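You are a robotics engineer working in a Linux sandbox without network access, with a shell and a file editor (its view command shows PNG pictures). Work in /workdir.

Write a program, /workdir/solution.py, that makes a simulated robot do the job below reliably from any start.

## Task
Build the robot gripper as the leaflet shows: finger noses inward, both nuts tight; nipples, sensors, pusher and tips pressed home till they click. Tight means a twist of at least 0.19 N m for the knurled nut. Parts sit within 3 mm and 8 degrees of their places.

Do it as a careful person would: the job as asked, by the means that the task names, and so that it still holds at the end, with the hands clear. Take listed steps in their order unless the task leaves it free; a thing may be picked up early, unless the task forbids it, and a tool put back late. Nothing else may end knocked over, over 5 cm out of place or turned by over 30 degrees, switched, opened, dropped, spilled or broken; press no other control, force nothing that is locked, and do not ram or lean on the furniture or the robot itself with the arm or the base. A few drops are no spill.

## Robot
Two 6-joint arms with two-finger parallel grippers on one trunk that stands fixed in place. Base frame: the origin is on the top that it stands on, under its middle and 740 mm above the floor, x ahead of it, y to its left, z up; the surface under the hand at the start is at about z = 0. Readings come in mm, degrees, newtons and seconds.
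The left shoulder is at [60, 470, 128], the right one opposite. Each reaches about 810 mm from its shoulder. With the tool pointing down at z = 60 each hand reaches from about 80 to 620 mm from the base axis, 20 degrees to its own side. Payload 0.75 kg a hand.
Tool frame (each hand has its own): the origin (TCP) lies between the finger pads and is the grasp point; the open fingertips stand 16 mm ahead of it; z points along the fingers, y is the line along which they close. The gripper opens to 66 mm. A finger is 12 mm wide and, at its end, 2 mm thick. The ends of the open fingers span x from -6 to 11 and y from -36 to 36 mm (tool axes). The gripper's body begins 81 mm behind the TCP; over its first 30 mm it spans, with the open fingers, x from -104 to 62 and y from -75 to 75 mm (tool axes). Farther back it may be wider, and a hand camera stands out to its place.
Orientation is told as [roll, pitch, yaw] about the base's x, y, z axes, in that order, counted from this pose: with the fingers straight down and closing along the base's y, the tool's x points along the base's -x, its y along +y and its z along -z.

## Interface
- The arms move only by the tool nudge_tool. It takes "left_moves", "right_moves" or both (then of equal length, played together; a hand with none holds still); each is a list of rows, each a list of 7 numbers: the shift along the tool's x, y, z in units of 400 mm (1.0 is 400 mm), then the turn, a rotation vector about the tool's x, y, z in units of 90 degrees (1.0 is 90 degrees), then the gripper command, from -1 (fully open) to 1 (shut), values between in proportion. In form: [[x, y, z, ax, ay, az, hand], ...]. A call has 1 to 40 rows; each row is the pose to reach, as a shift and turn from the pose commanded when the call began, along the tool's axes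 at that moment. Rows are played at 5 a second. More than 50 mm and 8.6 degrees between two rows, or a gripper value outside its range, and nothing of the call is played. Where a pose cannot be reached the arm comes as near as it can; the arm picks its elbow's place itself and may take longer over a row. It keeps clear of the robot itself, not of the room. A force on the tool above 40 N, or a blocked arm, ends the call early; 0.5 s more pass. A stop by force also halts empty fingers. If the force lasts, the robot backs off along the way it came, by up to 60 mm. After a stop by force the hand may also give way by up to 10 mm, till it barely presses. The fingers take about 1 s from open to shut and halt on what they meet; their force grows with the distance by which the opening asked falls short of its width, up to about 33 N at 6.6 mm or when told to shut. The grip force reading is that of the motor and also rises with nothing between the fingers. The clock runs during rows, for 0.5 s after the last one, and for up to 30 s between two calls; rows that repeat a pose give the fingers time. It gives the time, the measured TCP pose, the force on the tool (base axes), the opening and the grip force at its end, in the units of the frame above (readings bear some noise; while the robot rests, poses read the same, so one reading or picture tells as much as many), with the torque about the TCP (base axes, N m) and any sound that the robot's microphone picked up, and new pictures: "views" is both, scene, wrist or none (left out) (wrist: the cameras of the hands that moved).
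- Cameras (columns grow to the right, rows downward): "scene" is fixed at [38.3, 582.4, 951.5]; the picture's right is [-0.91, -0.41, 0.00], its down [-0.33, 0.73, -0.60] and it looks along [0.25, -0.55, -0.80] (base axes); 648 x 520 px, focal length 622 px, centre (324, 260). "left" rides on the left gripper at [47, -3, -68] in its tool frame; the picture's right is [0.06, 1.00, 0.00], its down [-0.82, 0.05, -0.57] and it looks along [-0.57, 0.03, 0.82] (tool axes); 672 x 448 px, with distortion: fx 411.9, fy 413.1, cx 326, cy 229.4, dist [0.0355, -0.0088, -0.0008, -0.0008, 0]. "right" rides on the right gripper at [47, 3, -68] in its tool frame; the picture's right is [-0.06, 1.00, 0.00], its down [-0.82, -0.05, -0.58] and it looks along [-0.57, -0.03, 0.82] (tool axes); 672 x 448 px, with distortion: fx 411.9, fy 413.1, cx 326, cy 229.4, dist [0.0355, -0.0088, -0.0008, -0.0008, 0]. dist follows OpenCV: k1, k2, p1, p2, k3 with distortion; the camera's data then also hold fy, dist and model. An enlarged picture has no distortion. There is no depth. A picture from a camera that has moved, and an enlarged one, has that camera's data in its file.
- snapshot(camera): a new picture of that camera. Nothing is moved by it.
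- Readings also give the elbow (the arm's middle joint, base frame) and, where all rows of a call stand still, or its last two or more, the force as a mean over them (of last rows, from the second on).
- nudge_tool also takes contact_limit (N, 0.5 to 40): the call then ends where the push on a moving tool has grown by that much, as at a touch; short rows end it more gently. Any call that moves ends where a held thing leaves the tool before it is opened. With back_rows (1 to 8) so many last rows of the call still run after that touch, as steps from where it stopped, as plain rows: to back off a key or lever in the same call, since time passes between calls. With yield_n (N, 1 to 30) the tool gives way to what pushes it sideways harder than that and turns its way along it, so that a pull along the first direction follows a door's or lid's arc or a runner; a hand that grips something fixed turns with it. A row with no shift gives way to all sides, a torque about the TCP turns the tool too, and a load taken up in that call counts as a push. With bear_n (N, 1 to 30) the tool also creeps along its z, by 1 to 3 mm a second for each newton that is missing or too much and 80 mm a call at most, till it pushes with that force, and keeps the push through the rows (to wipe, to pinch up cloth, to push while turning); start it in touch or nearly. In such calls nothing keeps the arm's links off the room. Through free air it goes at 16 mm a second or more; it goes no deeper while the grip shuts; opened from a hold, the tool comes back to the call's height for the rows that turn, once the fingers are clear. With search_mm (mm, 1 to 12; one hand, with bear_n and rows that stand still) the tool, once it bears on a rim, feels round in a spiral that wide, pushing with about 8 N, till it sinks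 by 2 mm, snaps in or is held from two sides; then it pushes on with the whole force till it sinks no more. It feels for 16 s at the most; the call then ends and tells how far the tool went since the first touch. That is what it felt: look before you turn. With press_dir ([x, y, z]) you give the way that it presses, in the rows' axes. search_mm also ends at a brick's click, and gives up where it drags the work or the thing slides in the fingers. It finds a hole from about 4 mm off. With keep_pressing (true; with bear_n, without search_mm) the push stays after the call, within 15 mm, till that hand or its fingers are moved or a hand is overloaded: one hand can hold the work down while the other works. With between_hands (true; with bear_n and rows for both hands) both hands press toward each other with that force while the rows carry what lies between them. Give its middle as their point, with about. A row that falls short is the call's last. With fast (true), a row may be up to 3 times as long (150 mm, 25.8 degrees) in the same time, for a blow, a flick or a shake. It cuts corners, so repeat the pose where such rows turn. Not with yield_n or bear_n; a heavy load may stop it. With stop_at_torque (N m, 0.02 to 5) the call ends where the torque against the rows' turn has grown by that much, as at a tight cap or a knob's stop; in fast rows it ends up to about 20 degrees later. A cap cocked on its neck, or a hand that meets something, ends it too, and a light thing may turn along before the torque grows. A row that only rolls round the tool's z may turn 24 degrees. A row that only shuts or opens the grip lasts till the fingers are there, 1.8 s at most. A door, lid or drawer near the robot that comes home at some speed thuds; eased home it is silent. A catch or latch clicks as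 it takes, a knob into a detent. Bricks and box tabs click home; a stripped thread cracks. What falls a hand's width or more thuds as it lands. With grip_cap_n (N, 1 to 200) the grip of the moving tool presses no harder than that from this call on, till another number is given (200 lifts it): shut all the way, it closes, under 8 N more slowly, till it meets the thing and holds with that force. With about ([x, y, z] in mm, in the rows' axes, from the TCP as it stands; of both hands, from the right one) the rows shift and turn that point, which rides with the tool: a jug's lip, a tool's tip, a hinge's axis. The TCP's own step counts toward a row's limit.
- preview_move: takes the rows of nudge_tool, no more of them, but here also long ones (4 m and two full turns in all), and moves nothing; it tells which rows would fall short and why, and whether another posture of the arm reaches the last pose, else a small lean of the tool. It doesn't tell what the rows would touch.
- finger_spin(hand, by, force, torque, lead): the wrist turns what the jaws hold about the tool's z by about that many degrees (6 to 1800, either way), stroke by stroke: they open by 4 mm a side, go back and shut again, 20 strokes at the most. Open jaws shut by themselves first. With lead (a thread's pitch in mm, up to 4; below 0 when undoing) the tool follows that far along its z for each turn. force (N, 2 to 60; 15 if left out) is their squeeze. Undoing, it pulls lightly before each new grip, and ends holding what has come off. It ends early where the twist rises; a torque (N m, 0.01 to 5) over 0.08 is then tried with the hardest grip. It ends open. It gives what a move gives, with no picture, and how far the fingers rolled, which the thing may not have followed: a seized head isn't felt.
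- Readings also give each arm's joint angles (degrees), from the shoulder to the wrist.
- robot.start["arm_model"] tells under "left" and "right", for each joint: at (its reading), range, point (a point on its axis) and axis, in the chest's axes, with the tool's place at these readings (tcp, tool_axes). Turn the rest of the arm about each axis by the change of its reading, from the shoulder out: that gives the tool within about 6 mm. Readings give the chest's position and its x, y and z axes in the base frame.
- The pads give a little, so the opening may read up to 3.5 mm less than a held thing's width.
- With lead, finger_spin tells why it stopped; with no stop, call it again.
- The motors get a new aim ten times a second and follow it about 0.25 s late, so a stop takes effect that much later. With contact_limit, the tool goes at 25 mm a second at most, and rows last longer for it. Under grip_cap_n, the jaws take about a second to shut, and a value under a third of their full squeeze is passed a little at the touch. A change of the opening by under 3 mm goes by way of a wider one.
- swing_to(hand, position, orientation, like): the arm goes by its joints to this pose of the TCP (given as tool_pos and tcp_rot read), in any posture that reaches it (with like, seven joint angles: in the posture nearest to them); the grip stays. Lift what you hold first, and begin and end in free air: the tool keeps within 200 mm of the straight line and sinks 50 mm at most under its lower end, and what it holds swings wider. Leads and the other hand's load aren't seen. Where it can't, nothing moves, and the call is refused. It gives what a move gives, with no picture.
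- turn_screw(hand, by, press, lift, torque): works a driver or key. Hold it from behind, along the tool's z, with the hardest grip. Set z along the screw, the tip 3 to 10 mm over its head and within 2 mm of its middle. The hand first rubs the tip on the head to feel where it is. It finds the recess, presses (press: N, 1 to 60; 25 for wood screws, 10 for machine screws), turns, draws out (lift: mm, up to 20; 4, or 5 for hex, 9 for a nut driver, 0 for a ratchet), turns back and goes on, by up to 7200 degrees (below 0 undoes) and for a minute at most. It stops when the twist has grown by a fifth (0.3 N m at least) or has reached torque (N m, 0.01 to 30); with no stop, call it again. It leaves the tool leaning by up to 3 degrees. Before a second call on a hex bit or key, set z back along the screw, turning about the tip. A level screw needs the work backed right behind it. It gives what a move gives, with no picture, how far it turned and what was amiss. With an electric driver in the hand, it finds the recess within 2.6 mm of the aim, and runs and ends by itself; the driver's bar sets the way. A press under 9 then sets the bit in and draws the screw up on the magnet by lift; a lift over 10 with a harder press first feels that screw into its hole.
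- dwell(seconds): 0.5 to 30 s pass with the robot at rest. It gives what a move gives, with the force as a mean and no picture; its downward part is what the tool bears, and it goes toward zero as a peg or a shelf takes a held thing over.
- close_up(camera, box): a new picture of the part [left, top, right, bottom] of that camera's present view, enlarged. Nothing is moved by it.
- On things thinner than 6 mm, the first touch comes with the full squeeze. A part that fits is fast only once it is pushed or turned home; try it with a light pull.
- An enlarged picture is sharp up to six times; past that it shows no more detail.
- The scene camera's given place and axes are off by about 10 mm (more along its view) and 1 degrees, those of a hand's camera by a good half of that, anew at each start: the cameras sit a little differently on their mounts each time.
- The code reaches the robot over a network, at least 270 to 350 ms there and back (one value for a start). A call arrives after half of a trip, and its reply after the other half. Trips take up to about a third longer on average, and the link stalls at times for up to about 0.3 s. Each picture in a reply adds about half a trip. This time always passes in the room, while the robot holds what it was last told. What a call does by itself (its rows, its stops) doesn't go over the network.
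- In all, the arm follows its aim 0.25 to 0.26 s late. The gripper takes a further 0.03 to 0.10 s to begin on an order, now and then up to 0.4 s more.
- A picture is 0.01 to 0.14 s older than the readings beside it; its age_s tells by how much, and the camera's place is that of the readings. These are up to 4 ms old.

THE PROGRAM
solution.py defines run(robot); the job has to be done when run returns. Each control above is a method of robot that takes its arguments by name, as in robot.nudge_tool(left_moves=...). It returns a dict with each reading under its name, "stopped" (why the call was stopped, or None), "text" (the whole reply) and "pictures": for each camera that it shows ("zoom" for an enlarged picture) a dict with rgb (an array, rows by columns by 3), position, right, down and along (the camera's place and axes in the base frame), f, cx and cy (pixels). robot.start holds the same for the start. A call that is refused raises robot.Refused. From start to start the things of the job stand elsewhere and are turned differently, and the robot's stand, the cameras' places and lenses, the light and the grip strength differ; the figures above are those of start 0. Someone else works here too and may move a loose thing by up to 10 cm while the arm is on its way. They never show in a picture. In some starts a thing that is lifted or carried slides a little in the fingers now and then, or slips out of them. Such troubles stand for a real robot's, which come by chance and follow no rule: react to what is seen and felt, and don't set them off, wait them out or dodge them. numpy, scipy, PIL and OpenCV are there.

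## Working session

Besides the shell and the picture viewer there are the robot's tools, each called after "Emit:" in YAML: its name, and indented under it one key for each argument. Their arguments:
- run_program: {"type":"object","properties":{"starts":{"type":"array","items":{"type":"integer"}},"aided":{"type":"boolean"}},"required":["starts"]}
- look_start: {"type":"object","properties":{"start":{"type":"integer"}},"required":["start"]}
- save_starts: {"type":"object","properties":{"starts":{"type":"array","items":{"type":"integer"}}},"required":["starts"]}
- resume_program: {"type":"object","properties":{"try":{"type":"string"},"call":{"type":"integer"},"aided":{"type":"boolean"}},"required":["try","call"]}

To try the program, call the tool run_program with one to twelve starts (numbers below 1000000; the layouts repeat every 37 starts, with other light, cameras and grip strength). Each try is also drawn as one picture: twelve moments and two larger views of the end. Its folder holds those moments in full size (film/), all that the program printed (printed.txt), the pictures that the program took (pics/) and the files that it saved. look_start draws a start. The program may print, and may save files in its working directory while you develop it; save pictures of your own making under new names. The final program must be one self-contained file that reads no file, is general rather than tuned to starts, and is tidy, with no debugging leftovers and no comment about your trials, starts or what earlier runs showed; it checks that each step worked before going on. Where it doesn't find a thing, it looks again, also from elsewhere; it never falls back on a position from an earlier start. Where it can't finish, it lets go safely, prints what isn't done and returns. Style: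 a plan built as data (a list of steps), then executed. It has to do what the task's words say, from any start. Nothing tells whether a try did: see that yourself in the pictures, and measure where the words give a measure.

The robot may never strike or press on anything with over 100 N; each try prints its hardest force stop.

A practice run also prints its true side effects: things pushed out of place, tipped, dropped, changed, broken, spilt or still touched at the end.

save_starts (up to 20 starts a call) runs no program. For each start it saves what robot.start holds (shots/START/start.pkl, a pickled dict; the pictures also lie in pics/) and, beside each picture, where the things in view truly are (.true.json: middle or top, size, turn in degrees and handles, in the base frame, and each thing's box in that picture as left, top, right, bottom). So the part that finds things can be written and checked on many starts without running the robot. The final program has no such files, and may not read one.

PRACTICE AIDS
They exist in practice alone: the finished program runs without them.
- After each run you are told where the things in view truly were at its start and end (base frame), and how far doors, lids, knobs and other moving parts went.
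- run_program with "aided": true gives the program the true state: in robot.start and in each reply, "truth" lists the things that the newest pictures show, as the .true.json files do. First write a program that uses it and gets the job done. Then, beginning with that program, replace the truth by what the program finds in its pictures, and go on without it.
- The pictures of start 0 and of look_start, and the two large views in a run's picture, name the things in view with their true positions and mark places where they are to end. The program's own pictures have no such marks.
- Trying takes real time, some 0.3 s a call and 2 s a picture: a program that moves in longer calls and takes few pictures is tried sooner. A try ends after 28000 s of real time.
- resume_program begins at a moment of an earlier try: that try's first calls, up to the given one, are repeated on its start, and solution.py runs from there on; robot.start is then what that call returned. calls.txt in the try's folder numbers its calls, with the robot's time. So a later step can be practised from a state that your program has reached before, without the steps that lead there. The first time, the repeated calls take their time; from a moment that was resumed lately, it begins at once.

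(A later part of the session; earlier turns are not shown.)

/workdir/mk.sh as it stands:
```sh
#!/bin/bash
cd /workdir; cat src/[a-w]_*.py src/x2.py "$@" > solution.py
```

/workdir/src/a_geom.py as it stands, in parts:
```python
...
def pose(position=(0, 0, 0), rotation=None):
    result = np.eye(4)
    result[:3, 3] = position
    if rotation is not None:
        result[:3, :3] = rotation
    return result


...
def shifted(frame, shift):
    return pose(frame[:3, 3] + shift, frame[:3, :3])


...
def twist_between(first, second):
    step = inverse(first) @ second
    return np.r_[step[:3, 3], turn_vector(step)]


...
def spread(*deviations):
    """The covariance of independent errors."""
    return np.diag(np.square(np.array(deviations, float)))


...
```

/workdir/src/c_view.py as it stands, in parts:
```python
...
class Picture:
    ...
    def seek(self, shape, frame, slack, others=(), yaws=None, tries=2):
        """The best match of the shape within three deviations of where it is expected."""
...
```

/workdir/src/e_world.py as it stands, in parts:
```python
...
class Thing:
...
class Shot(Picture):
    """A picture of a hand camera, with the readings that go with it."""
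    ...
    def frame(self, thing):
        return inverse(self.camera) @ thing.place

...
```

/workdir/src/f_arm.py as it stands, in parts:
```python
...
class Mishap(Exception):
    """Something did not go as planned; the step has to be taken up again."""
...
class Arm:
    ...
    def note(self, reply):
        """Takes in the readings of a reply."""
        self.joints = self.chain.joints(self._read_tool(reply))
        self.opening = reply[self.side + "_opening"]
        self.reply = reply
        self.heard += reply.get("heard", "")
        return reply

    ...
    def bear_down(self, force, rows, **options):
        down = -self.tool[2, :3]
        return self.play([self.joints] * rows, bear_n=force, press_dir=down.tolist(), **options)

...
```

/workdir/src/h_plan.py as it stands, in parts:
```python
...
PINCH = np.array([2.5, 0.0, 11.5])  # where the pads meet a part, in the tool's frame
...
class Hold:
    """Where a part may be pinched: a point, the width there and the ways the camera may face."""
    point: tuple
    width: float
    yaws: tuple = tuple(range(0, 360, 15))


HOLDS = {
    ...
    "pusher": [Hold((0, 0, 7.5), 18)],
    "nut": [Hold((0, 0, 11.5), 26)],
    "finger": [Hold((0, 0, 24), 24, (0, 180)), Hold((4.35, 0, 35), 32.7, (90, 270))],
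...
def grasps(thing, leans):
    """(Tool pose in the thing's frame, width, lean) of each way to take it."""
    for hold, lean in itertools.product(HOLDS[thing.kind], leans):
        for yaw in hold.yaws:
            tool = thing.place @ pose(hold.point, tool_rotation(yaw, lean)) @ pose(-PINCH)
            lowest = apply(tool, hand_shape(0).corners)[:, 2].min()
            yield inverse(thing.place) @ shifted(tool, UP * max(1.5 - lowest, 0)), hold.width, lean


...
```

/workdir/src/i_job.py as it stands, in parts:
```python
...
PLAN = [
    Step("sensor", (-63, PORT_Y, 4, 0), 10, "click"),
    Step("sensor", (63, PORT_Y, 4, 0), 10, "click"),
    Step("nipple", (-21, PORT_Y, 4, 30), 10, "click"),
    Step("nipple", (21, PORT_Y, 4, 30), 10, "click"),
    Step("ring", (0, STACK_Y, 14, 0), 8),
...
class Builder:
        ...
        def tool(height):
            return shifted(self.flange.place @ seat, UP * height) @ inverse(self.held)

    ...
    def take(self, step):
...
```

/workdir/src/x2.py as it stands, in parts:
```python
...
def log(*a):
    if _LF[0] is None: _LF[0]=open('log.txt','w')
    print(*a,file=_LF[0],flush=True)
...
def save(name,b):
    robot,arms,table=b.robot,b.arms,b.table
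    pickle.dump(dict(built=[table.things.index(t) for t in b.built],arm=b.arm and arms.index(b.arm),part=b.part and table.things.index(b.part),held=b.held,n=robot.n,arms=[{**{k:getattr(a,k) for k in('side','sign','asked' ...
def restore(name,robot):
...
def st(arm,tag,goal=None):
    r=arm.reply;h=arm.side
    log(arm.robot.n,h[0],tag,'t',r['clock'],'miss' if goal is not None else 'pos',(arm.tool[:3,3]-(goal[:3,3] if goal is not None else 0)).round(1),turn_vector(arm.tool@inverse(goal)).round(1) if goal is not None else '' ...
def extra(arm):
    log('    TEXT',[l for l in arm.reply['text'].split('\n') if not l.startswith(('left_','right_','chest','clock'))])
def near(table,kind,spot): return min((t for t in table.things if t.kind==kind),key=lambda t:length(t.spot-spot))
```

Emit:
resume_program:
  try: "010_start10"
  call: 63

```text
start 10: the program crashed; ended at 247 s after 79 calls; force stops 0; side effects: none; picture: runs/016_start10/film.png
truly, at the start (base frame, mm): gripper flange middle [197.0, 44.0, 37.0], turned -12.0 degrees; dowel pin middle [343.0, -1.0, 15.0], turned -135.0 degrees; dowel pin middle [171.0, -109.0, 15.0], turned 28.0 degrees; orange cushion ring middle [425.0, -469.0, 5.0], turned -104.0 degrees; yellow housing middle [428.0, -71.0, 12.0], turned 87.0 degrees; piston middle [422.0, -341.0, 24.0], turned 30.0 degrees; blue guide plate middle [55.0, 291.0, 7.0], turned -159.0 degrees; jaw slide middle [376.0, -208.0, 18.0], turned 82.0 degrees; jaw slide middle [248.0, -355.0, 18.0], turned -116.0 degrees; black cover plate middle [277.0, 299.0, 5.0], turned -60.0 degrees; gripper finger middle [184.0, -313.0, 24.0], turned 93.0 degrees; gripper finger middle [165.0, -248.0, 24.0], turned 120.0 degrees; brass hose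 nipple middle [120.0, -57.0, 17.0], turned -111.0 degrees; brass hose nipple middle [364.0, -413.0, 17.0], turned 5.0 degrees; green sensor middle [76.0, -349.0, 18.0], turned -53.0 degrees; green sensor middle [526.0, -293.0, 18.0], turned 173.0 degrees
truly, at the end (base frame, mm): gripper flange middle [197.0, 44.0, 37.0], turned -12.0 degrees; dowel pin middle [343.0, -1.0, 15.0], turned -135.0 degrees; dowel pin middle [171.0, -109.0, 15.0], turned 28.0 degrees; orange cushion ring middle [425.0, -469.0, 5.0], turned -104.0 degrees; yellow housing middle [428.0, -71.0, 12.0], turned 87.0 degrees; piston middle [422.0, -341.0, 24.0], turned 30.0 degrees; blue guide plate middle [55.0, 291.0, 7.0], turned -159.0 degrees; jaw slide middle [376.0, -208.0, 18.0], turned 82.0 degrees; jaw slide middle [248.0, -355.0, 18.0], turned -116.0 degrees; black cover plate middle [277.0, 299.0, 5.0], turned -60.0 degrees; gripper finger middle [184.0, -313.0, 24.0], turned 93.0 degrees; gripper finger middle [165.0, -248.0, 24.0], turned 120.0 degrees; brass hose nipple middle [147.0, -107.0, 9.0], turned -152.0 degrees; brass hose nipple middle [170.0, 18.0, 21.0], turned -13.0 degrees; green sensor middle [252.0, 0.0, 22.0], turned -80.0 degrees; green sensor middle [129.0, 27.0, 22.0], turned -109.0 degrees
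Traceback (most recent call last):
  File "solution.py", line 1494, in run
    b.take(step)
    ~~~~~~^^^^^^
  File "solution.py", line 1449, in take
    self.pick(thing, carry)
    ~~~~~~~~~^^^^^^^^^^^^^^
  File "solution.py", line 1343, in pick
    raise Mishap("not there")
<run_path>.Mishap: not there
```

```bash
cd /workdir && cat runs/016_start10/log.txt | cut -c1-220
```

```text
## 63 sensor [ 523. -298.] right direct cost 3.1 joints [20. 34. 78.  0. 68. 21.] [82. 35. 75.  0. 69.  5.] 0.3
  seen sensor 0.7 [-0.46 -0.46 -0.06  0.    0.02 -0.  ]
69 r at part t 107.1 miss [0.3 0.  2.1] [-0.1 -0.4  0.7] F [11.6, 3.1, -1.9] open 27.9 0.1  
70 r shut t 108.5 miss [0.1 0.  2.3] [-0.1 -0.4  0.6] F [8.2, 1.9, 0.3] open 12.7 30.0  
71 r lifted t 110.4 miss [0.5 1.1 2. ] [-0.  -0.1  0.6] F [-0.8, -1.1, -4.9] open 12.7 29.8  
  held 0.74 120 [-0.27 -0.03 -0.35] [ 0.14  0.14 -0.  ]
  held 0.78 120 [ 0.06 -0.04 -0.26] [ 0.1  -0.23 -0.  ]
  flange 0.88 554 [ 1.2   0.13 -0.95] [-0.08 -0.1  -0.05]
  held 0.82 120 [ 0.12  0.02 -0.16] [-0.02 -0.    0.  ]
  flange 0.82 330 [-0.31  0.2   0.29] [-0.   -0.17  0.07]
76 r near t 120.6 miss [ 0.4 -0.6  0. ] [-0.1 -0.2  0.2] F [0.7, 2.3, 1.9] open 12.7 29.6  
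77 r settled t 121.8 miss [-0.2 -0.   0.1] [-0.2 -0.2  0.3] F [0.1, -11.7, -1.2] open 12.7 30.1  
78 r entered t 123.7 miss [-0.3  0.1  1.2] [-0.2 -0.2  0.4] F [1.4, 2.4, 3.5] open 12.7 30.4  
79 r down t 125.1 miss [-0.2  0.3  1.3] [-0.1 -0.2  0.4] F [0.4, -1.3, 4.5] open 12.7 29.9  
80 r pressed t 127.2 miss [-0.  -0.3  0.5] [ 0.  -0.3  0.4] F [0.6, -1.3, 13.6] open 12.7 30.1  {'heard': 'snap'}
  held 0.77 119 [ 0.2   0.09 -0.14] [-0.24  0.19  0.  ]
  seat error [-0.5  -0.14  0.61 -0.08  0.12  0.4 ]
81 r open t 129.1 pos [129.8  27.8  34.8]  F [-0.5, -0.5, -0.9] open 21.7 0.1  
82  left 0.82 [ 0.72 -0.02  0.18  0.07  0.16 -0.  ]
## 82 sensor [  71. -350.] right [  60. -168.] cost 6.3 joints [ 86. -21. 154.  -1.  59.  -3.] [ 88.  11. 118.   3.  63.  11.] 3.2
  seen sensor 0.65 [ 0.57 -0.03 -0.13 -0.04  0.01 -0.  ]
89 r at part t 147.0 miss [ 0.6 -0.7 -1.5] [-0.1  0.1  0.5] F [-1.8, -4.8, -0.9] open 27.6 0.1  
90 r shut t 148.2 miss [ 0.7  0.2 -1.5] [0.2 0.1 0.4] F [-0.9, 1.8, -0.3] open 12.7 29.8  
91 r lifted t 150.1 miss [ 0.6 -1.6 -0.2] [ 0.  -0.   0.2] F [-1.8, -1.4, -5.0] open 12.7 29.5  
  held 0.76 107 [ 0.41 -0.   -0.06] [-0.06  0.26 -0.01]
  held 0.73 107 [ 0.01 -0.03 -0.02] [0.09 0.01 0.02]
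95 r near table t 158.3 miss [0.4 1.  2.7] [0.1 0.  0.4] F [-0.6, 2.5, 2.1] open 12.7 30.1  
96 r on table t 159.9 miss [ 0.7  1.  -0.4] [0.  0.  0.3] F [0.4, 2.1, 7.0] open 12.7 29.7  
97 r open t 162.0 pos [  61.6 -161.8   26.7]  F [-0.7, 2.0, 0.3] open 21.7 0.1  
98  left 0.69 [-0.23  0.5  -0.5  -0.39  0.07  0.  ]
## 98 sensor [  61. -167.] right direct cost 3.0 joints [ 90.   3. 127.   0.  50.  14.] [68. 36. 73.  0. 70.  5.] 0.3
  seen sensor 0.73 [-0.25  0.43 -0.17 -0.05 -0.   -0.02]
103 r at part t 173.2 miss [ 0.2  0.4 -0.9] [-0.1  0.2 -0.4] F [-1.6, -5.3, 0.5] open 27.6 0.0  
104 r shut t 174.7 miss [ 0.9  1.4 -0.8] [ 0.2  0.  -0.3] F [-0.8, -2.3, 0.0] open 12.7 30.2  
105 r lifted t 176.5 miss [ 0.4 -1.5 -1.1] [-0.1  0.1 -0. ] F [-1.2, -1.3, -5.6] open 12.7 30.0  
  held 0.85 120 [ 0.1  -0.01  0.15] [ 0.03 -0.05 -0.  ]
  held 0.8 120 [0.05 0.01 0.05] [0.01 0.02 0.  ]
  flange 0.86 399 [-0.44 -0.02  0.12] [-0.06  0.05 -0.15]
  held 0.81 120 [0.02 0.03 0.01] [-0.05  0.03  0.  ]
  flange 0.86 401 [ 0.33 -0.36  0.2 ] [0.05 0.03 0.08]
110 r near t 186.7 miss [ 0.1 -0.4  0.3] [-0.   0.1  0.1] F [2.0, 1.9, 3.4] open 12.7 30.2  
112 r settled t 189.2 miss [-0.2  0.2  0.4] [ 0.1 -0.1  0.1] F [5.2, 11.1, -2.0] open 12.7 30.1  
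113 r entered t 191.1 miss [-0.3 -0.1  0. ] [ 0.2 -0.1  0. ] F [1.8, 2.0, 3.2] open 12.7 30.4  
114 r down t 192.6 miss [-0.2 -0.5  0.6] [ 0.3 -0.2  0.1] F [2.1, 3.4, 5.1] open 12.7 29.6  {'heard': 'snap'}
115 r pressed t 194.7 miss [-0.2 -0.4  0.6] [ 0.3 -0.2  0. ] F [0.6, -1.6, 15.4] open 12.7 30.0  
  held 0.79 120 [0.07 0.04 0.08] [-0.1   0.31  0.  ]
  seat error [-0.01 -0.32  0.47  0.1   0.05  0.02]
116 r open t 197.2 pos [253.8   0.5  33.3]  F [-1.2, -3.7, -0.3] open 21.7 0.0  
117  left 0.79 [ 0.13  0.14 -0.52 -0.33 -0.07 -0.  ]
## 117 nipple [ 359. -417.] right direct cost 4.3 joints [ 11.   3. 128.   0.  49. -83.] [77. 35. 76.  0. 69.  0.] 0.2
  seen nipple 0.9 [-0.73  1.45 -0.2   0.01  0.01  0.89]
124 r at part t 212.0 miss [ 1.3  0.1 -0.1] [ 0.1  0.1 -0. ] F [-7.1, -2.0, 0.0] open 28.5 0.0  
125 r shut t 213.3 miss [1.6 0.1 0.1] [ 0.1  0.  -0. ] F [-4.7, -1.3, 0.9] open 15.5 30.3  
126 r lifted t 215.2 miss [-1.  -0.8  0.5] [-0.   0.3 -0. ] F [-0.2, -0.6, -5.4] open 15.5 30.4  
  held 0.9 122 [ 0.51 -0.17  0.03] [0.62 0.38 0.09]
  held 0.82 123 [0.23 0.   0.02] [-0.01  0.02  0.08]
  flange 0.87 601 [ 0.56  0.25 -0.34] [ 0.1   0.   -0.04]
  held 0.9 123 [ 0.03 -0.01  0.01] [ 0.01  0.09 -0.06]
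  flange 0.87 521 [-0.29 -0.18  0.14] [-0.02 -0.12  0.07]
131 r near t 225.6 miss [-1.  -0.9 -0.7] [-0.2  0.3 -0.2] F [0.6, 2.5, 2.7] open 15.5 29.7  
134 r settled t 229.5 miss [-0.2 -0.4 -0.9] [-0.2  0.2 -0.6] F [0.3, 4.0, 2.3] open 15.5 30.1  
135 r entered t 231.5 miss [-0.   0.1  1.3] [ 0.   0.1 -0.6] F [0.4, 0.9, 2.2] open 15.5 29.4  
136 r down t 233.0 miss [-0.1 -0.   0.1] [ 0.1  0.1 -0.6] F [-1.0, 2.8, 5.7] open 15.5 30.3  {'heard': 'snap'}
137 r pressed t 235.1 miss [-0.1 -0.   0. ] [ 0.2  0.1 -0.6] F [0.2, -0.8, 14.6] open 15.5 30.1  
  held 0.9 123 [ 0.19 -0.03 -0.11] [ 0.12  0.41 -0.17]
  seat error [-0.22 -0.01  0.11 -0.17  0.12 -0.41]
138 r open t 237.4 pos [170.8  18.9  31.8]  F [-0.8, -5.0, -0.5] open 22.6 0.1  
139  left 0.94 [ 0.13 -0.02 -0.49 -0.15 -0.1  -0.17]
## 139 nipple [118. -58.] right direct cost 4.5 joints [ 82.  21. 102.   0.  58. 105.] [72. 35. 75.  0. 69. -5.] 0.1
  seen nipple 0.13 [ 5.53 -0.16  0.08  0.    0.01 -3.97]
```

```bash
cd /workdir && cat > /tmp/x.py <<'E'
def run(robot):
    b=restore('/workdir/runs/016_start10/s3.pkl',robot)
    for i,step in list(enumerate(PLAN))[4:]:
        save('s%d.pkl'%i,b)
        b.take(step)
E
./mk.sh /tmp/x.py
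```

```text
(no output)
```

Emit:
resume_program:
  try: "016_start10"
  call: 139

```text
start 10: the program crashed; ended at 247 s after 3 calls; force stops 0; side effects: none; picture: runs/017_start10/film.png
truly, at the start (base frame, mm): gripper flange middle [197.0, 44.0, 37.0], turned -12.0 degrees; dowel pin middle [343.0, -1.0, 15.0], turned -135.0 degrees; dowel pin middle [171.0, -109.0, 15.0], turned 28.0 degrees; orange cushion ring middle [425.0, -469.0, 5.0], turned -104.0 degrees; yellow housing middle [428.0, -71.0, 12.0], turned 87.0 degrees; piston middle [422.0, -341.0, 24.0], turned 30.0 degrees; blue guide plate middle [55.0, 291.0, 7.0], turned -159.0 degrees; jaw slide middle [376.0, -208.0, 18.0], turned 82.0 degrees; jaw slide middle [248.0, -355.0, 18.0], turned -116.0 degrees; black cover plate middle [277.0, 299.0, 5.0], turned -60.0 degrees; gripper finger middle [184.0, -313.0, 24.0], turned 93.0 degrees; gripper finger middle [165.0, -248.0, 24.0], turned 120.0 degrees; brass hose nipple middle [120.0, -57.0, 17.0], turned -111.0 degrees; brass hose nipple middle [364.0, -413.0, 17.0], turned 5.0 degrees; green sensor middle [76.0, -349.0, 18.0], turned -53.0 degrees; green sensor middle [526.0, -293.0, 18.0], turned 173.0 degrees
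truly, at the end (base frame, mm): gripper flange middle [197.0, 44.0, 37.0], turned -12.0 degrees; dowel pin middle [343.0, -1.0, 15.0], turned -135.0 degrees; dowel pin middle [171.0, -109.0, 15.0], turned 28.0 degrees; orange cushion ring middle [449.0, -515.0, 5.0], turned -104.0 degrees; yellow housing middle [428.0, -71.0, 12.0], turned 87.0 degrees; piston middle [422.0, -341.0, 24.0], turned 30.0 degrees; blue guide plate middle [55.0, 291.0, 7.0], turned -159.0 degrees; jaw slide middle [376.0, -208.0, 18.0], turned 82.0 degrees; jaw slide middle [248.0, -355.0, 18.0], turned -116.0 degrees; black cover plate middle [277.0, 299.0, 5.0], turned -60.0 degrees; gripper finger middle [184.0, -313.0, 24.0], turned 93.0 degrees; gripper finger middle [165.0, -248.0, 24.0], turned 120.0 degrees; brass hose nipple middle [120.0, -57.0, 17.0], turned -111.0 degrees; brass hose nipple middle [170.0, 18.0, 21.0], turned -13.0 degrees; green sensor middle [252.0, 0.0, 22.0], turned -80.0 degrees; green sensor middle [129.0, 27.0, 22.0], turned -109.0 degrees
Traceback (most recent call last):
  File "solution.py", line 1494, in run
    b.take(step)
    ~~~~~~^^^^^^
  File "solution.py", line 1449, in take
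    self.pick(thing, carry)
    ~~~~~~~~~^^^^^^^^^^^^^^
  File "solution.py", line 1343, in pick
    raise Mishap("not there")
<run_path>.Mishap: not there
```

```bash
cd /workdir && cat runs/017_start10/log.txt | cut -c1-320
```

```text
## 139 ring [ 419. -474.] right direct cost 5.1 joints [ -1.  14. 115.   0.  51.  -2.] [75. 47. 53.  0. 79. -2.] 0.3
  seen ring 0.23 [ 5.16  1.18  0.12  0.    0.   -0.  ]
```

```bash
cd /workdir && tail -4 runs/017_start10/calls.txt | cut -c1-200; cat > /tmp/x.py <<'E'
def run(robot):
    b=restore('/workdir/runs/016_start10/s3.pkl',robot)
    b.robot.n=142
    for a in b.arms: a.note(robot.start)
    r=near(b.table,'ring',(0,0));r.place=shifted(r.place,(23.5,-46.3,0))
    for i,step in list(enumerate(PLAN))[3:]:
        save('s%d.pkl'%i,b)
        b.take(step)
E
./mk.sh /tmp/x.py
```

```text
139 239.3 s nudge_tool
140 241.6 s nudge_tool
141 244.2 s swing_to
142 246.5 s nudge_tool
```

Emit:
resume_program:
  try: "017_start10"
  call: 142

```text
start 10: the program crashed; ended at 706 s after 236 calls; force stops 0; side effects: gripper nut0 is still touched; picture: runs/018_start10/film.png
truly, at the start (base frame, mm): gripper flange middle [197.0, 44.0, 37.0], turned -12.0 degrees; dowel pin middle [343.0, -1.0, 15.0], turned -135.0 degrees; dowel pin middle [171.0, -109.0, 15.0], turned 28.0 degrees; orange cushion ring middle [425.0, -469.0, 5.0], turned -104.0 degrees; yellow housing middle [428.0, -71.0, 12.0], turned 87.0 degrees; piston middle [422.0, -341.0, 24.0], turned 30.0 degrees; blue guide plate middle [55.0, 291.0, 7.0], turned -159.0 degrees; jaw slide middle [376.0, -208.0, 18.0], turned 82.0 degrees; jaw slide middle [248.0, -355.0, 18.0], turned -116.0 degrees; black cover plate middle [277.0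, 299.0, 5.0], turned -60.0 degrees; gripper finger middle [184.0, -313.0, 24.0], turned 93.0 degrees; gripper finger middle [165.0, -248.0, 24.0], turned 120.0 degrees; brass hose nipple middle [120.0, -57.0, 17.0], turned -111.0 degrees; brass hose nipple middle [364.0, -413.0, 17.0], turned 5.0 degrees; green sensor middle [76.0, -349.0, 18.0], turned -53.0 degrees; green sensor middle [526.0, -293.0, 18.0], turned 173.0 degrees
truly, at the end (base frame, mm): gripper flange middle [197.0, 45.0, 37.0], turned -12.0 degrees; yellow housing middle [203.0, 66.0, 26.0], turned -12.0 degrees; piston middle [202.0, 66.0, 48.0], turned 90.0 degrees; blue guide plate middle [201.0, 66.0, 45.0], turned -12.0 degrees; jaw slide middle [169.0, 73.0, 60.0], turned 168.0 degrees; jaw slide middle [234.0, 60.0, 60.0], turned -12.0 degrees; black cover plate middle [202.0, 66.0, 57.0], turned -12.0 degrees; gripper finger middle [184.0, -313.0, 24.0], turned 93.0 degrees; gripper finger middle [165.0, -248.0, 24.0], turned 120.0 degrees; brass hose nipple middle [211.0, 9.0, 21.0], turned -12.0 degrees; brass hose nipple middle [170.0, 18.0, 21.0], turned -13.0 degrees; green sensor middle [252.0, 0.0, 22.0], turned -80.0 degrees; green sensor middle [129.0, 27.0, 22.0], turned -109.0 degrees; knurled nut middle [130.0, 80.0, 83.0], turned 45.0 degrees; knurled nut middle [553.0, -225.0, 9.0], turned 116.0 degrees; white pusher middle [202.0, 66.0, 72.0], turned 21.0 degrees
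Traceback (most recent call last):
  File "solution.py", line 1497, in run
    b.take(step)
    ~~~~~~^^^^^^
  File "solution.py", line 1451, in take
    return self.mount(step, carry)
           ~~~~~~~~~~^^^^^^^^^^^^^
  File "solution.py", line 1426, in mount
    raise Mishap("nut")
<run_path>.Mishap: nut
```

```bash
cd /workdir && cat runs/018_start10/log.txt | cut -c1-320
```

```text
## 142 nipple [118. -58.] right direct cost 4.5 joints [ 82.  21. 102.   0.  58. 105.] [72. 35. 75.  0. 69. -5.] 0.2
  seen nipple 0.93 [ 0.76 -0.96 -0.36 -0.02  0.    3.1 ]
147 r at part t 257.3 miss [ 0.2  0.1 -0.7] [ 0.2 -0.3  0.3] F [-1.3, -6.4, -0.3] open 28.5 0.2  
148 r shut t 258.6 miss [ 0.4  0.7 -0.7] [ 0.4 -0.3  0.4] F [-1.3, -4.8, 0.8] open 15.5 30.0  
149 r lifted t 260.5 miss [ 0.3 -0.5 -1.5] [-0.1 -0.2  0.3] F [-0.4, -0.6, -4.2] open 15.5 30.0  
  held 0.84 122 [-0.16 -0.08  0.4 ] [-0.17 -0.14  0.11]
  held 0.86 122 [0.05 0.01 0.22] [-0.02  0.08  0.41]
  flange 0.85 571 [-0.4   0.29 -0.16] [ 0.03 -0.1  -0.01]
  held 0.89 122 [-0.01  0.01  0.11] [-0.01  0.16  0.09]
  flange 0.85 492 [ 0.07 -0.17  0.47] [-0.03  0.05 -0.01]
154 r near t 270.8 miss [-0.8  0.2 -1.3] [-0.3  0.   0.4] F [0.3, 0.8, 3.4] open 15.5 29.5  
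157 r settled t 274.6 miss [ 0.2 -0.6  0. ] [ 0.2 -0.1  0.3] F [-2.6, -9.7, -0.4] open 15.5 30.0  
158 r entered t 276.4 miss [0.2 0.5 3.7] [ 0.3 -0.1  0.4] F [0.2, 0.0, 5.4] open 15.5 29.9  
159 r searched t 278.9 miss [ 0.1 -0.4  0. ] [ 0.1 -0.1  0.4] F [-1.3, -4.9, -3.5] open 15.5 30.1 stopped in row 3 (right hand): it sank and bears again, or is held from two sides; the commanded pose is now the measured one {'the right tool went since the first touch': [-0.2, -0.2, -0.8], 'heard': 'snap'}
    TEXT ["right joints allow a turn about the tool's z of: [180.0, -160.0]", 'the right tool went since the first touch: [-0.2, -0.2, -0.8]', 'heard: snap', 'stopped in row 3 (right hand): it sank and bears again, or is held from two sides; the commanded pose is now the measured one']
160 r pressed t 280.9 miss [ 0.1  0.3 -0.7] [ 0.3 -0.1  0.4] F [-1.8, -3.5, 15.9] open 15.5 30.4  
  held 0.87 122 [ 0.59  0.02 -0.5 ] [-0.02  0.67 -0.06]
  seat error [-0.05  0.05 -0.23  0.27  0.18  0.45]
161 r open t 282.4 pos [210.1  11.5  29.5]  F [-1.5, -4.8, 10.7] open 22.3 0.0  
162  left 0.93 [-0.19 -0.24 -0.33 -0.01  0.09 -0.26]
## 162 ring [ 443. -520.] right direct cost 4.9 joints [ -7.  18. 109.   0.  53.   6.] [75. 47. 53.  0. 79. -2.] 0.2
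  seen ring 0.97 [-0.15  0.92  0.3  -0.01 -0.02 -0.01]
166 r at part t 293.8 miss [0.3 0.1 0.3] [-0.1 -0.  -0.1] F [1.2, 0.8, 3.6] open 39.4 0.1  
167 r shut t 295.8 miss [-0.  -1.2 -1.3] [ 0.2 -0.2  0.1] F [-0.3, 0.2, 4.9] open 25.7 4.0  
168 r lifted t 297.7 miss [-0.9 -2.  -0.5] [ 0.1 -0.2 -0.1] F [-0.9, -0.3, -4.2] open 25.7 5.6  
  held 0.97 121 [ 0.12 -0.01 -0.45] [-0.04 -0.16 -0.  ]
  held 0.98 121 [ 0.09  0.   -0.05] [0.06 0.14 0.  ]
  flange 0.85 507 [ 0.28 -0.14 -0.35] [ 0.1  -0.05  0.05]
  held 0.99 121 [-0.    0.01 -0.01] [-0.04 -0.06 -0.  ]
  flange 0.85 371 [-0.27 -0.03  0.72] [ 0.07 -0.08 -0.07]
173 r near t 308.6 miss [ 0.4 -1.  -1.2] [-0.4 -0.1  0.1] F [0.5, -1.7, 2.3] open 25.7 6.2  
176 r settled t 312.3 miss [0.  1.2 0.4] [ 0.3 -0.2  0. ] F [-0.6, -5.2, 0.3] open 25.7 5.7  
177 r entered t 314.2 miss [-0.1 -0.  -2. ] [-0.4 -0.   0. ] F [0.7, 2.1, 3.4] open 25.7 5.3  
178 r pressed t 316.2 miss [-0.3 -0.2 -0.1] [-0.4 -0.   0. ] F [1.2, 2.3, 6.9] open 25.7 5.0  
  held 0.96 121 [ 0.08 -0.02 -0.08] [ 0.06  0.19 -0.  ]
  seat error [-0.38  0.3  -0.02 -0.04  0.59  0.04]
179 r open t 317.7 pos [206.3  66.6  29.6]  F [0.7, 0.0, 7.2] open 33.5 0.0  
180  left 0.94 [ 0.46 -0.03 -0.3   0.11 -0.42 -0.  ]
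## 180 pin [342.  -4.] left direct cost 2.9 joints [-59.  47.  54.   0.  79.  16.] [-75.  19. 102.   0.  58. -47.] 0.6
  seen pin 0.92 [ 0.22 -0.77 -0.04 -0.02 -0.02 -0.01]
188 l at part t 336.0 miss [ 0.6 -0.5  0.7] [-0.2 -0.1 -0.1] F [8.8, -14.2, -1.5] open 22.0 0.0  
189 l shut t 337.4 miss [-0.3 -0.2  1.2] [-0.   0.1 -0. ] F [4.4, -7.7, 0.6] open 6.8 29.9  
190 l lifted t 339.3 miss [-1.   0.7 -0.4] [ 0.1  0.3 -0.3] F [0.6, 0.4, -4.6] open 6.8 30.3  
  held 0.91 40 [ 0.18  0.24 -0.01] [-0.44 -0.14  0.  ]
  held 0.87 42 [ 0.1  -0.08 -0.  ] [ 0.06  0.   -0.  ]
  flange 0.95 165 [ 0.73  0.16 -0.62] [ 0.03 -0.12  0.14]
  held 0.92 42 [ 0.04 -0.01  0.02] [0.04 0.14 0.  ]
  flange 0.86 166 [-0.36  0.06  0.12] [-0.   -0.14  0.12]
195 l near t 349.0 miss [-1.   0.5  0.7] [0.4 0.4 0.1] F [0.7, -0.3, 2.7] open 6.8 30.2  
198 l settled t 352.8 miss [ 0.5  0.5 -0.4] [0.2 0.3 0.3] F [-0.1, -1.1, 2.2] open 6.8 30.2  
199 l entered t 354.6 miss [ 0.7  0.2 -0.3] [0.2 0.2 0.4] F [-0.4, -1.5, 2.8] open 6.8 30.0  
200 l down t 356.1 miss [0.5 0.2 1. ] [0.2 0.2 0.4] F [-0.1, -0.3, 5.9] open 6.8 30.0  
201 l pressed t 358.1 miss [0.5 0.2 1. ] [0.2 0.2 0.4] F [-0.1, -1.7, 6.9] open 6.8 30.2  
  held 0.51 41 [-0.32  0.17  0.11] [-0.31 -0.49  0.  ]
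  seat error [ 0.72 -0.35  0.89 -0.08 -0.42  0.41]
202 l open t 359.6 pos [165.8  73.1  35. ]  F [-0.4, -1.5, 2.8] open 15.8 0.1  
203  left 0.92 [-0.14  0.04  0.02 -0.09 -0.11 -0.  ]
## 203 pin [ 169. -110.] right direct cost 3.0 joints [ 73.  14. 110.   0.  55.   3.] [ 71.  48.  52.   0.  80. -81.] 0.3
  seen pin 0.81 [ 0.79 -0.43  0.   -0.02 -0.04  0.  ]
208 r at part t 373.5 miss [-0.3  0.1  0.8] [-0.3  0.1 -0.2] F [0.0, 1.1, 2.7] open 21.7 0.1  
209 r shut t 375.0 miss [ 0.4 -0.3  0.4] [-0.4 -0.1 -0. ] F [-0.8, 0.6, 2.1] open 6.5 30.1  
210 r lifted t 376.8 miss [ 0.3 -1.2  0.7] [-0.3  0.  -0.2] F [-1.5, -0.2, -5.3] open 6.5 30.7  
  held 0.92 38 [ 0.2  -0.16  0.07] [ 0.42 -0.31  0.  ]
  held 0.84 41 [-0.23  0.09  0.02] [-0.02 -0.03  0.  ]
  flange 0.93 262 [-0.71 -0.46  0.03] [ 0.08 -0.07 -0.24]
  held 0.88 41 [ 0.02 -0.02  0.07] [0.   0.13 0.  ]
  flange 0.87 298 [ 0.14 -0.21  0.23] [ 0.14 -0.05 -0.09]
215 r near t 386.9 miss [-0.3  0.   0.3] [-0.  -0.1  0.3] F [2.0, 2.6, 2.0] open 6.5 29.8  
215 r settled t 386.9 miss [-0.3  0.   0.3] [-0.  -0.1  0.3] F [2.0, 2.6, 2.0] open 6.5 29.8  
216 r entered t 388.8 miss [-0.6  0.1  0.1] [-0.1 -0.1  0.4] F [1.1, 2.1, 3.1] open 6.5 29.8  
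217 r down t 390.2 miss [-0.3  0.5  1.6] [-0.1 -0.1  0.4] F [2.0, 1.8, 5.8] open 6.5 29.8  
218 r pressed t 392.2 miss [-0.4  0.5  1.6] [-0.1 -0.1  0.4] F [0.2, 0.9, 5.0] open 6.5 30.1  
  held 0.53 40 [0.15 0.17 0.12] [-0.2   0.46 -0.  ]
  seat error [ 0.21  0.3   1.54 -0.55  0.35  0.37]
219 r open t 393.7 pos [240.1  56.4  35.3]  F [0.6, -0.5, 1.7] open 15.5 0.1  
220  left 0.93 [ 0.16 -0.01 -0.29  0.17 -0.55 -0.  ]
## 220 housing [426. -75.] right direct cost 3.3 joints [ 47.  44.  61.   0.  75. -39.] [75. 46. 54.  0. 80. 88.] 0.0
  seen housing 0.99 [ 0.02  0.38  0.22  0.02  0.08 -0.06]
226 r at part t 406.6 miss [0.5 0.  0.2] [-0.   0.1 -0.3] F [-9.1, -10.3, 0.1] open 60.5 0.3  
227 r shut t 408.4 miss [0.5 0.  0.2] [-0.2  0.1 -0.4] F [-4.7, -7.1, 1.5] open 45.6 30.1  
228 r lifted t 410.2 miss [-1.3 -1.7 -8.1] [-1.   0.9 -0.3] F [1.0, -0.4, -9.5] open 45.6 30.3  
  held 0.97 363 [ 0.07 -0.12 -0.17] [ 0.37 -0.21  0.32]
  held 0.96 363 [-0.06  0.08  0.03] [-0.32 -0.01 -0.02]
  flange 0.0 0 [-0. -0.  0.] [-0. -0.  0.]
  held 0.95 363 [-0.02  0.04  0.02] [-0.04  0.02  0.01]
  flange 1.0 58 [-0.06 -0.26  0.01] [0.   0.01 0.09]
233 r near t 420.5 miss [-1.   1.2 -2.1] [-0.   0.   0.4] F [0.5, 6.1, -1.0] open 45.6 29.7  
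236 r settled t 424.2 miss [1.5 1.1 1.5] [0.2 0.1 0.3] F [-4.6, -18.2, -5.8] open 45.6 30.2  
237 r entered t 426.4 miss [1.9 0.8 4.9] [ 0.8 -0.1  0.3] F [5.1, 19.1, 0.4] open 45.6 30.2  
238 r searched t 438.6 miss [ 1.9 -0.7  0.5] [3.2 1.9 0.3] F [3.5, 6.9, 2.3] open 45.6 29.8 stopped in row 3 (right hand): it sank and bears again, or is held from two sides; the commanded pose is now the measured one {'the right tool went since the first touch': [-0.2, -1.9, -58.8]}
    TEXT ["right joints allow a turn about the tool's z of: [90.0, -260.0]", 'the right tool went since the first touch: [-0.2, -1.9, -58.8]', 'stopped in row 3 (right hand): it sank and bears again, or is held from two sides; the commanded pose is now the measured one']
239 r pressed t 440.7 miss [ 1.9 -0.7  0.5] [3.2 1.9 0.3] F [2.3, 7.2, 2.9] open 45.6 29.5  
  held 0.97 338 [-0.61 -0.12 -0.1 ] [ 0.31 -2.57  0.42]
  seat error [-1.37 -0.84  0.7  -2.35 -0.02 -0.2 ]
240 r open t 442.2 pos [207.2  63.8  41.9]  F [2.0, 7.3, 1.4] open 53.6 0.0  
241  left 0.99 [ 0.16  0.73 -0.82  2.24  0.02  0.11]
## 241 piston [ 418. -345.] right direct cost 3.2 joints [ 19.  15. 109.   0.  56.   5.] [75. 46. 51.  0. 83. -2.] 0.1
  seen piston 0.83 [-0.14 -0.24  0.03 -0.02 -0.24  0.  ]
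246 r at part t 454.3 miss [-0.3  0.2  0. ] [-0.  -0.2  0.3] F [-0.8, 1.2, -4.1] open 25.7 0.1  
247 r shut t 455.7 miss [0.2 0.1 0.5] [ 0.2 -0.2  0.1] F [-0.6, 1.0, -0.2] open 10.8 30.5  
248 r lifted t 457.6 miss [-0.3 -0.5  0.2] [ 0.2 -0.2  0. ] F [-1.0, 0.8, -5.2] open 10.8 29.6  
  held 0.79 299 [-0.07 -0.11 -0.41] [ 0.13 -0.71 -0.  ]
  held 0.85 299 [ 0.1   0.06 -0.02] [-0.08  0.05 -0.  ]
  flange 0.84 149 [0.1  0.92 0.07] [ 0.04  0.09 -0.12]
  held 0.87 299 [ 0.01 -0.02  0.01] [ 0.02  0.02 -0.  ]
  flange 0.82 174 [ 0.26 -0.07  0.07] [ 0.02 -0.05  0.06]
253 r near t 467.5 miss [-1.2  1.2 -0.3] [ 0.2  0.1 -0.1] F [2.1, 3.0, 2.7] open 10.8 30.1  
256 r settled t 471.3 miss [-0.2 -0.   0.2] [ 0.2  0.4 -0.4] F [4.6, 19.7, 0.3] open 10.8 30.0  
257 r entered t 473.1 miss [ 0.9 -0.3 -0.3] [ 0.2  0.5 -0.6] F [0.7, 3.3, 3.0] open 10.8 29.8  
258 r down t 474.8 miss [1.  0.1 0.4] [ 0.1  0.5 -0.6] F [-0.3, 2.8, 2.1] open 10.8 30.1  
259 r pressed t 476.8 miss [1.2 0.2 0. ] [ 0.2  0.5 -0.6] F [0.9, 5.9, 6.6] open 10.8 30.1  
  held 0.58 296 [-0.02  0.06 -0.41] [-0.09 -0.49  0.  ]
  seat error [ 0.69 -0.56  0.45  0.75 -0.37 -0.6 ]
260 r open t 479.1 pos [205.1  69.3  57.5]  F [2.2, 8.8, 1.4] open 19.8 0.1  
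261  left 0.92 [ 0.19 -0.13  0.6  -0.59 -0.27  0.  ]
## 261 guide [ 57. 291.] left direct cost 3.8 joints [-92. -17. 152.   0.  45.  68.] [-70.  20.  95.   0.  64. -57.] 0.0
  seen guide 0.95 [ 1.81 -0.42 -0.74  0.02  0.03  0.04]
266 l at part t 493.4 miss [ 0.4  0.1 -0.9] [-0.2 -0.1  0.4] F [-2.1, -0.9, 2.9] open 59.8 0.1  
267 l shut t 495.1 miss [ 0.4  0.6 -1.2] [-0.1 -0.   0.4] F [-1.4, 2.9, 6.2] open 45.9 30.1  
268 l lifted t 497.0 miss [ 0.6  2.2 -2.2] [0.1 0.1 0.2] F [0.9, -0.2, -7.4] open 45.9 29.7  
  held 0.91 527 [-0.2  -0.05  0.6 ] [ 0.32 -0.08 -0.11]
  held 0.88 527 [-0.02  0.03  0.12] [-0.26 -0.07  0.  ]
  flange 1.0 37 [-0.02 -0.1   0.  ] [0.   0.   0.01]
  held 0.88 527 [-0.03 -0.    0.01] [0.05 0.03 0.01]
  flange 1.0 47 [-0.42  0.26 -0.05] [0.   0.01 0.02]
273 l near t 507.2 miss [ 0.1 -0.3 -0.5] [0.1 0.1 0.2] F [0.9, -2.5, 1.6] open 45.9 29.7  
273 l settled t 507.2 miss [ 0.1 -0.3 -0.5] [0.1 0.1 0.2] F [0.9, -2.5, 1.6] open 45.9 29.7  
274 l entered t 509.1 miss [ 0.  -0.3  1.6] [-0.1 -0.   0.2] F [1.6, -0.1, 0.7] open 45.9 30.5  
275 l down t 512.0 miss [-0.1 -0.4 -0.4] [-0.1  0.   0. ] F [1.0, -1.6, 2.0] open 45.9 30.1  
276 l pressed t 514.0 miss [-0.2 -0.4 -0.6] [-0.1  0.   0. ] F [0.8, -0.5, 3.8] open 45.9 29.4  
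  held 0.85 527 [ 0.16 -0.01 -0.02] [ 0.03 -0.11 -0.01]
  seat error [ 0.29  0.48 -0.53  0.13  0.12  0.04]
277 l open t 515.5 pos [202.8  64.3  56.6]  F [-0.1, -0.4, 2.2] open 53.9 0.0  
278  left 0.95 [ 0.12  0.42 -0.12 -0.01 -0.02 -0.07]
## 278 slide [ 373. -212.] right direct cost 2.9 joints [ 39.  19. 103.   0.  57.  48.] [79. 46. 48.  0. 86.  1.] 0.1
  seen slide 0.78 [-0.76 -0.4  -0.66 -0.05  0.01 -0.16]
285 r at part t 530.9 miss [ 0.2 -0.2 -0.4] [-0.  -0.3  0.3] F [1.5, 0.4, 3.7] open 27.6 0.0  
286 r shut t 532.4 miss [-0.2  0.  -0.6] [-0.  -0.3  0.2] F [2.4, 0.0, 5.3] open 13.3 29.3  
287 r lifted t 534.2 miss [-0.3 -0.2 -0.9] [-0.2 -0.1  0.2] F [-0.3, -0.9, -5.4] open 13.3 30.7  
  held 0.76 210 [-0.02 -0.21  0.38] [ 0.45 -0.55  0.15]
  held 0.77 211 [-0.03 -0.01  0.38] [0.06 0.32 0.08]
  flange 0.83 75 [ 0.5  -0.23 -0.11] [0.03 0.02 0.01]
  held 0.84 211 [ 0.21 -0.08 -0.35] [ 0.14 -0.16  0.11]
  flange 0.7 57 [0.04 0.21 0.07] [-0.   -0.03  0.06]
292 r near t 544.3 miss [-1.7 -0.3  0.5] [ 0.1  0.1 -0.1] F [3.0, 17.7, -0.4] open 13.3 29.7  
295 r settled t 548.0 miss [-0.2 -0.6 -4.4] [-0.1  0.1 -0.3] F [1.0, 5.5, 1.7] open 13.3 30.5  
296 r entered t 549.5 miss [-0.3 -1.1 -0.9] [-0.1  0.1 -0.3] F [2.4, 7.5, 3.0] open 13.3 29.9  
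297 r down t 551.0 miss [-0.4 -0.8  2. ] [-0.   0.  -0.3] F [1.3, 5.2, 1.6] open 13.3 30.2  
298 r pressed t 553.0 miss [-0.3  0.1 -0.2] [ 0.3 -0.  -0.3] F [-0.2, -2.2, 5.0] open 13.3 30.4  
  held 0.7 211 [0.41 0.07 0.01] [-0.01  0.74 -0.12]
  seat error [ 0.44  0.23 -0.2   0.46 -0.04 -0.22]
299 r open t 554.9 pos [170.8  75.3  72.4]  F [0.5, 2.1, 0.9] open 22.3 0.1  
300  left 0.9 [ 0.11 -0.17  0.16 -0.22  0.1   0.17]
## 300 slide [ 243. -357.] right direct cost 3.3 joints [ 31. -12. 145.   0.  47.  58.] [72. 47. 47.  0. 87. -6.] 0.0
  seen slide 0.77 [-0.94 -0.22 -0.64 -0.05  0.04 -0.18]
307 r at part t 570.0 miss [-0.8  0.3 -0.5] [ 0.3  0.1 -0.9] F [2.8, 0.9, 0.6] open 28.2 0.0  
308 r shut t 571.4 miss [-1.7  0.2 -0.7] [ 0.2  0.3 -1. ] F [1.7, -1.3, 2.5] open 13.3 29.7  
309 r lifted t 573.3 miss [-1.9 -0.3 -2. ] [ 0.1  0.2 -1. ] F [0.5, 0.0, -7.4] open 13.3 30.3  
  held 0.8 206 [0.22 0.07 0.34] [ 0.04 -0.59  0.68]
  held 0.78 206 [ 0.23 -0.41  0.14] [0.67 0.36 0.17]
  flange 0.82 80 [-0.31 -0.54 -0.02] [ 0.03  0.04 -0.22]
  held 0.82 207 [ 0.06  0.02 -0.08] [-0.04 -0.05  0.05]
  flange 0.8 62 [-0.26  0.32  0.24] [ 0.01  0.02 -0.07]
314 r near t 583.9 miss [ 2.2 -0.3 -1.2] [-0.3 -0.2  0. ] F [0.3, 0.4, 1.3] open 13.3 30.2  
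317 r settled t 587.7 miss [-0.4  0.9  0.7] [-0.1 -0.4  0.2] F [-5.8, -16.9, -3.9] open 13.3 29.9  
318 r entered t 589.8 miss [0.3 1.5 5. ] [ 0.5 -0.6  0.2] F [3.2, 9.8, 11.3] open 13.3 30.3  
319 r searched t 595.1 miss [-0.8 -1.8  0.1] [ 1.2 -0.9  0.1] F [0.8, 3.9, 2.5] open 13.3 29.9 stopped in row 3 (right hand): it sank and bears again, or is held from two sides; the commanded pose is now the measured one {'the right tool went since the first touch': [-0.8, -3.1, -9.8]}
    TEXT ["right joints allow a turn about the tool's z of: [180.0, -170.0]", 'the right tool went since the first touch: [-0.8, -3.1, -9.8]', 'stopped in row 3 (right hand): it sank and bears again, or is held from two sides; the commanded pose is now the measured one']
320 r pressed t 597.1 miss [-0.3 -0.6 -0.1] [ 1.7 -1.1  0.1] F [3.2, 10.1, 6.3] open 13.3 29.8  
  held 0.69 207 [0.09 0.22 0.11] [-0.44  0.21  0.12]
  seat error [ 0.05 -0.27 -0.27 -1.66  0.23  0.  ]
321 r open t 598.6 pos [234.9  58.5  72.1]  F [-0.9, -1.5, 0.9] open 22.3 0.0  
322  left 0.9 [-0.31 -0.47  0.22  0.48 -0.04  0.14]
## 322 cover [279. 297.] left direct cost 3.4 joints [-39.   1. 133.   0.  46.  22.] [-70.  20.  94.   0.  66. -57.] 0.0
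  seen cover 0.92 [-0.62 -0.37 -0.31 -0.01  0.14  0.08]
328 l at part t 613.1 miss [ 0.  -0.2  0.5] [-0.1  0.1  0.3] F [3.9, -4.3, -1.4] open 59.8 0.1  
329 l shut t 615.1 miss [0.4 0.2 0.7] [ 0.  -0.1  0.4] F [2.1, -2.9, 0.6] open 45.3 29.4  
330 l lifted t 616.9 miss [-0.3  0.8 -0.7] [0.3 0.4 0.4] F [-0.5, -0.2, -6.6] open 45.3 30.0  
  held 0.89 453 [-0.04 -0.02  0.01] [ 0.13 -0.06 -0.02]
  held 0.91 453 [-0.06  0.02  0.08] [-0.05 -0.    0.  ]
  flange 1.0 38 [ 0.1   0.55 -0.02] [0.   0.01 0.19]
  held 0.9 453 [ 0.02  0.   -0.01] [-0.06 -0.   -0.  ]
  flange 1.0 49 [-0.3  -0.06 -0.02] [0.   0.01 0.09]
335 l near t 626.7 miss [-0.8 -0.9  0.2] [ 0.  -0.  -0.1] F [1.5, -1.0, 1.5] open 45.3 29.9  
337 l settled t 629.3 miss [ 0.2  0.2 -0.1] [ 0.1 -0.1  0. ] F [2.5, -10.0, -2.9] open 45.3 29.9  
338 l entered t 631.1 miss [ 1.3 -0.3  0.1] [-0.2 -0.2  0.2] F [0.2, -2.0, 2.0] open 45.3 30.2  
339 l down t 633.4 miss [ 1.  -0.1  0.2] [-0.5 -0.1  0.3] F [0.6, -1.9, 1.9] open 45.3 29.5  
340 l pressed t 635.5 miss [ 1.  -0.1 -0.3] [-0.4 -0.1  0.3] F [-0.5, 1.4, 3.2] open 45.3 30.1  
  held 0.83 452 [-0.   -0.01 -0.03] [-0.07  0.17 -0.02]
  seat error [ 1.1  -0.03 -0.28 -0.27 -0.03  0.34]
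341 l open t 637.0 pos [205.7  65.6  69.3]  F [-1.5, 1.6, 0.9] open 54.2 0.1  
342  left 0.91 [-0.36 -0.11 -0.29  0.19 -0.25 -0.01]
## 342 pusher [ 328. -271.] right direct cost 2.9 joints [ 37.  10. 121.   0.  49.   3.] [75. 46. 46.  0. 88. -2.] 0.2
  seen pusher 0.97 [-0.29 -0.57  0.01 -0.02  0.    0.02]
347 r at part t 649.9 miss [0.2 0.5 0.3] [-0.  -0.1  0.4] F [0.2, 1.8, 2.7] open 32.2 0.1  
348 r shut t 651.3 miss [-0.7 -0.2 -1.2] [-0.2  0.3  0.5] F [-2.6, 0.8, 3.6] open 16.7 30.4  
349 r lifted t 653.2 miss [-1.3 -0.8 -0.1] [-0.1 -0.   0.8] F [-1.1, 0.5, -5.7] open 16.7 30.0  
  held 0.89 80 [0.79 0.01 0.13] [ 0.12  0.39 -0.  ]
  held 0.87 81 [ 0.13  0.01 -0.01] [-0.07  0.18 -0.  ]
  flange 0.84 63 [ 0.51 -0.6  -0.19] [ 0.03  0.06 -0.15]
  held 0.89 81 [-0.03 -0.   -0.  ] [ 0.   -0.14 -0.  ]
  flange 0.77 91 [-0.14  0.04  0.08] [ 0.05  0.04 -0.  ]
354 r near t 663.4 miss [ 0.1 -0.6 -3. ] [-0.3 -0.1  0.2] F [1.2, 5.3, 3.6] open 16.7 29.8  
357 r settled t 667.2 miss [-0.8 -0.4  1. ] [-0.3 -0.2  0.4] F [-0.5, -1.3, -4.4] open 16.7 29.6  
358 r entered t 669.2 miss [-0.4 -1.2 -2.7] [-0.7 -0.1  0.4] F [-4.2, -14.2, -2.4] open 16.7 30.1  {'heard': 'snap'}
359 r pressed t 671.2 miss [0.2 0.9 0.2] [ 0.6 -0.5  0.3] F [0.8, 7.2, 15.7] open 16.7 30.2  
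  held 0.9 81 [ 0.63  0.03 -0.47] [-0.17  2.46  0.  ]
  seat error [ 0.49  0.18  0.61 -1.05  1.48  0.32]
360 r open t 673.1 pos [203.2  68.   82. ]  F [-2.7, -8.1, -1.7] open 25.7 0.1  
361  left 0.91 [-0.41 -0.3   0.05  0.91 -1.21  0.  ]
## 361 nut [ 239. -416.] right direct cost 2.7 joints [ 17. -16. 150.   0.  46.  -1.] [83. 47. 45.  0. 89.  6.] 0.2
  seen nut 0.85 [-0.78 -0.26  0.08  0.02  0.01 -0.01]
368 r at part t 688.1 miss [ 0.2 -0.1 -0.7] [-0.1  0.7 -0.5] F [0.3, 0.3, 2.6] open 39.7 0.0  
369 r shut t 689.6 miss [ 0.4 -0.4 -0.8] [-0.   0.8 -0.8] F [0.2, 2.4, 3.7] open 25.1 30.1  
370 r lifted t 691.5 miss [ 0.1 -1.1 -2.2] [ 0.1  0.8 -0.5] F [-1.2, 1.3, -5.1] open 25.1 30.4  
  held 0.93 99 [0.69 0.01 0.02] [-0.19  0.38 -0.  ]
  held 0.94 98 [ 0.17  0.01 -0.07] [0.06 0.11 0.  ]
  flange 0.87 59 [ 0.32  0.1  -0.19] [-0.01 -0.09  0.1 ]
  held 0.92 98 [0.02 0.02 0.01] [-0.11 -0.02 -0.  ]
  flange 0.93 53 [ 0.06 -0.57 -0.24] [-0.03 -0.08 -0.05]
375 r near t 701.6 miss [-0.1  0.4  1.9] [0.3 0.1 0.1] F [3.0, 20.4, 0.9] open 25.1 30.2  
378 r settled t 705.4 miss [-0.2 -2.  -2.1] [-0.4  0.2  0. ] F [-0.6, 2.6, 4.7] open 25.1 29.8  
```

```bash
cd /workdir && python3 - <<'E'
p='src/h_plan.py';s=open(p).read()
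s=s.replace('''    yaws: tuple = tuple(range(0, 360, 15))
''','''    yaws: tuple = tuple(range(0, 360, 15))
    pinch: tuple = tuple(PINCH)
''')
s=s.replace('"nut": [Hold((0, 0, 11.5), 26)]','"nut": [Hold((0, 0, 12), 26, pinch=(0, 0, 8.5))]')
s=s.replace('@ pose(-PINCH)\n            lowest','@ pose(-np.array(hold.pinch))\n            lowest')
open(p,'w').write(s)
p='src/i_job.py';s=open(p).read()
s=s.replace('''            raise Mishap("nut")
''','''            arm.bear_down(6, 3, search_mm=3, views="wrist")
            st(arm, 'searched', tool(0)); extra(arm)
            save('n%d.pkl' % self.robot.n, self)
            for k in range(8):
                arm.note(self.robot.finger_spin(hand=arm.side, by=360, force=15, torque=0.25, lead=1.0))
                st(arm, 'spun', tool(0)); extra(arm); log(arm.joints)
                shot = Shot(self.robot.snapshot(camera=arm.side)["pictures"][arm.side], arm.chain, arm.joints, arm.opening)
                t = Thing('nut', tool(6) @ self.held)
                match = shot.seek(t.shape, shot.frame(t), spread(1, 1, 4, .5, .5, 2))
                log(' nut', round(match.quality, 2), twist_between(tool(0) @ self.held, shot.camera @ match.frame))
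            raise Mishap("nut")
''')
open(p,'w').write(s)
E
cat > /tmp/x.py <<'E'
def run(robot):
    b=restore('/workdir/runs/018_start10/s14.pkl',robot)
    for i,step in list(enumerate(PLAN))[14:]:
        save('s%d.pkl'%i,b)
        b.take(step)
E
./mk.sh /tmp/x.py
```

```text
(no output)
```

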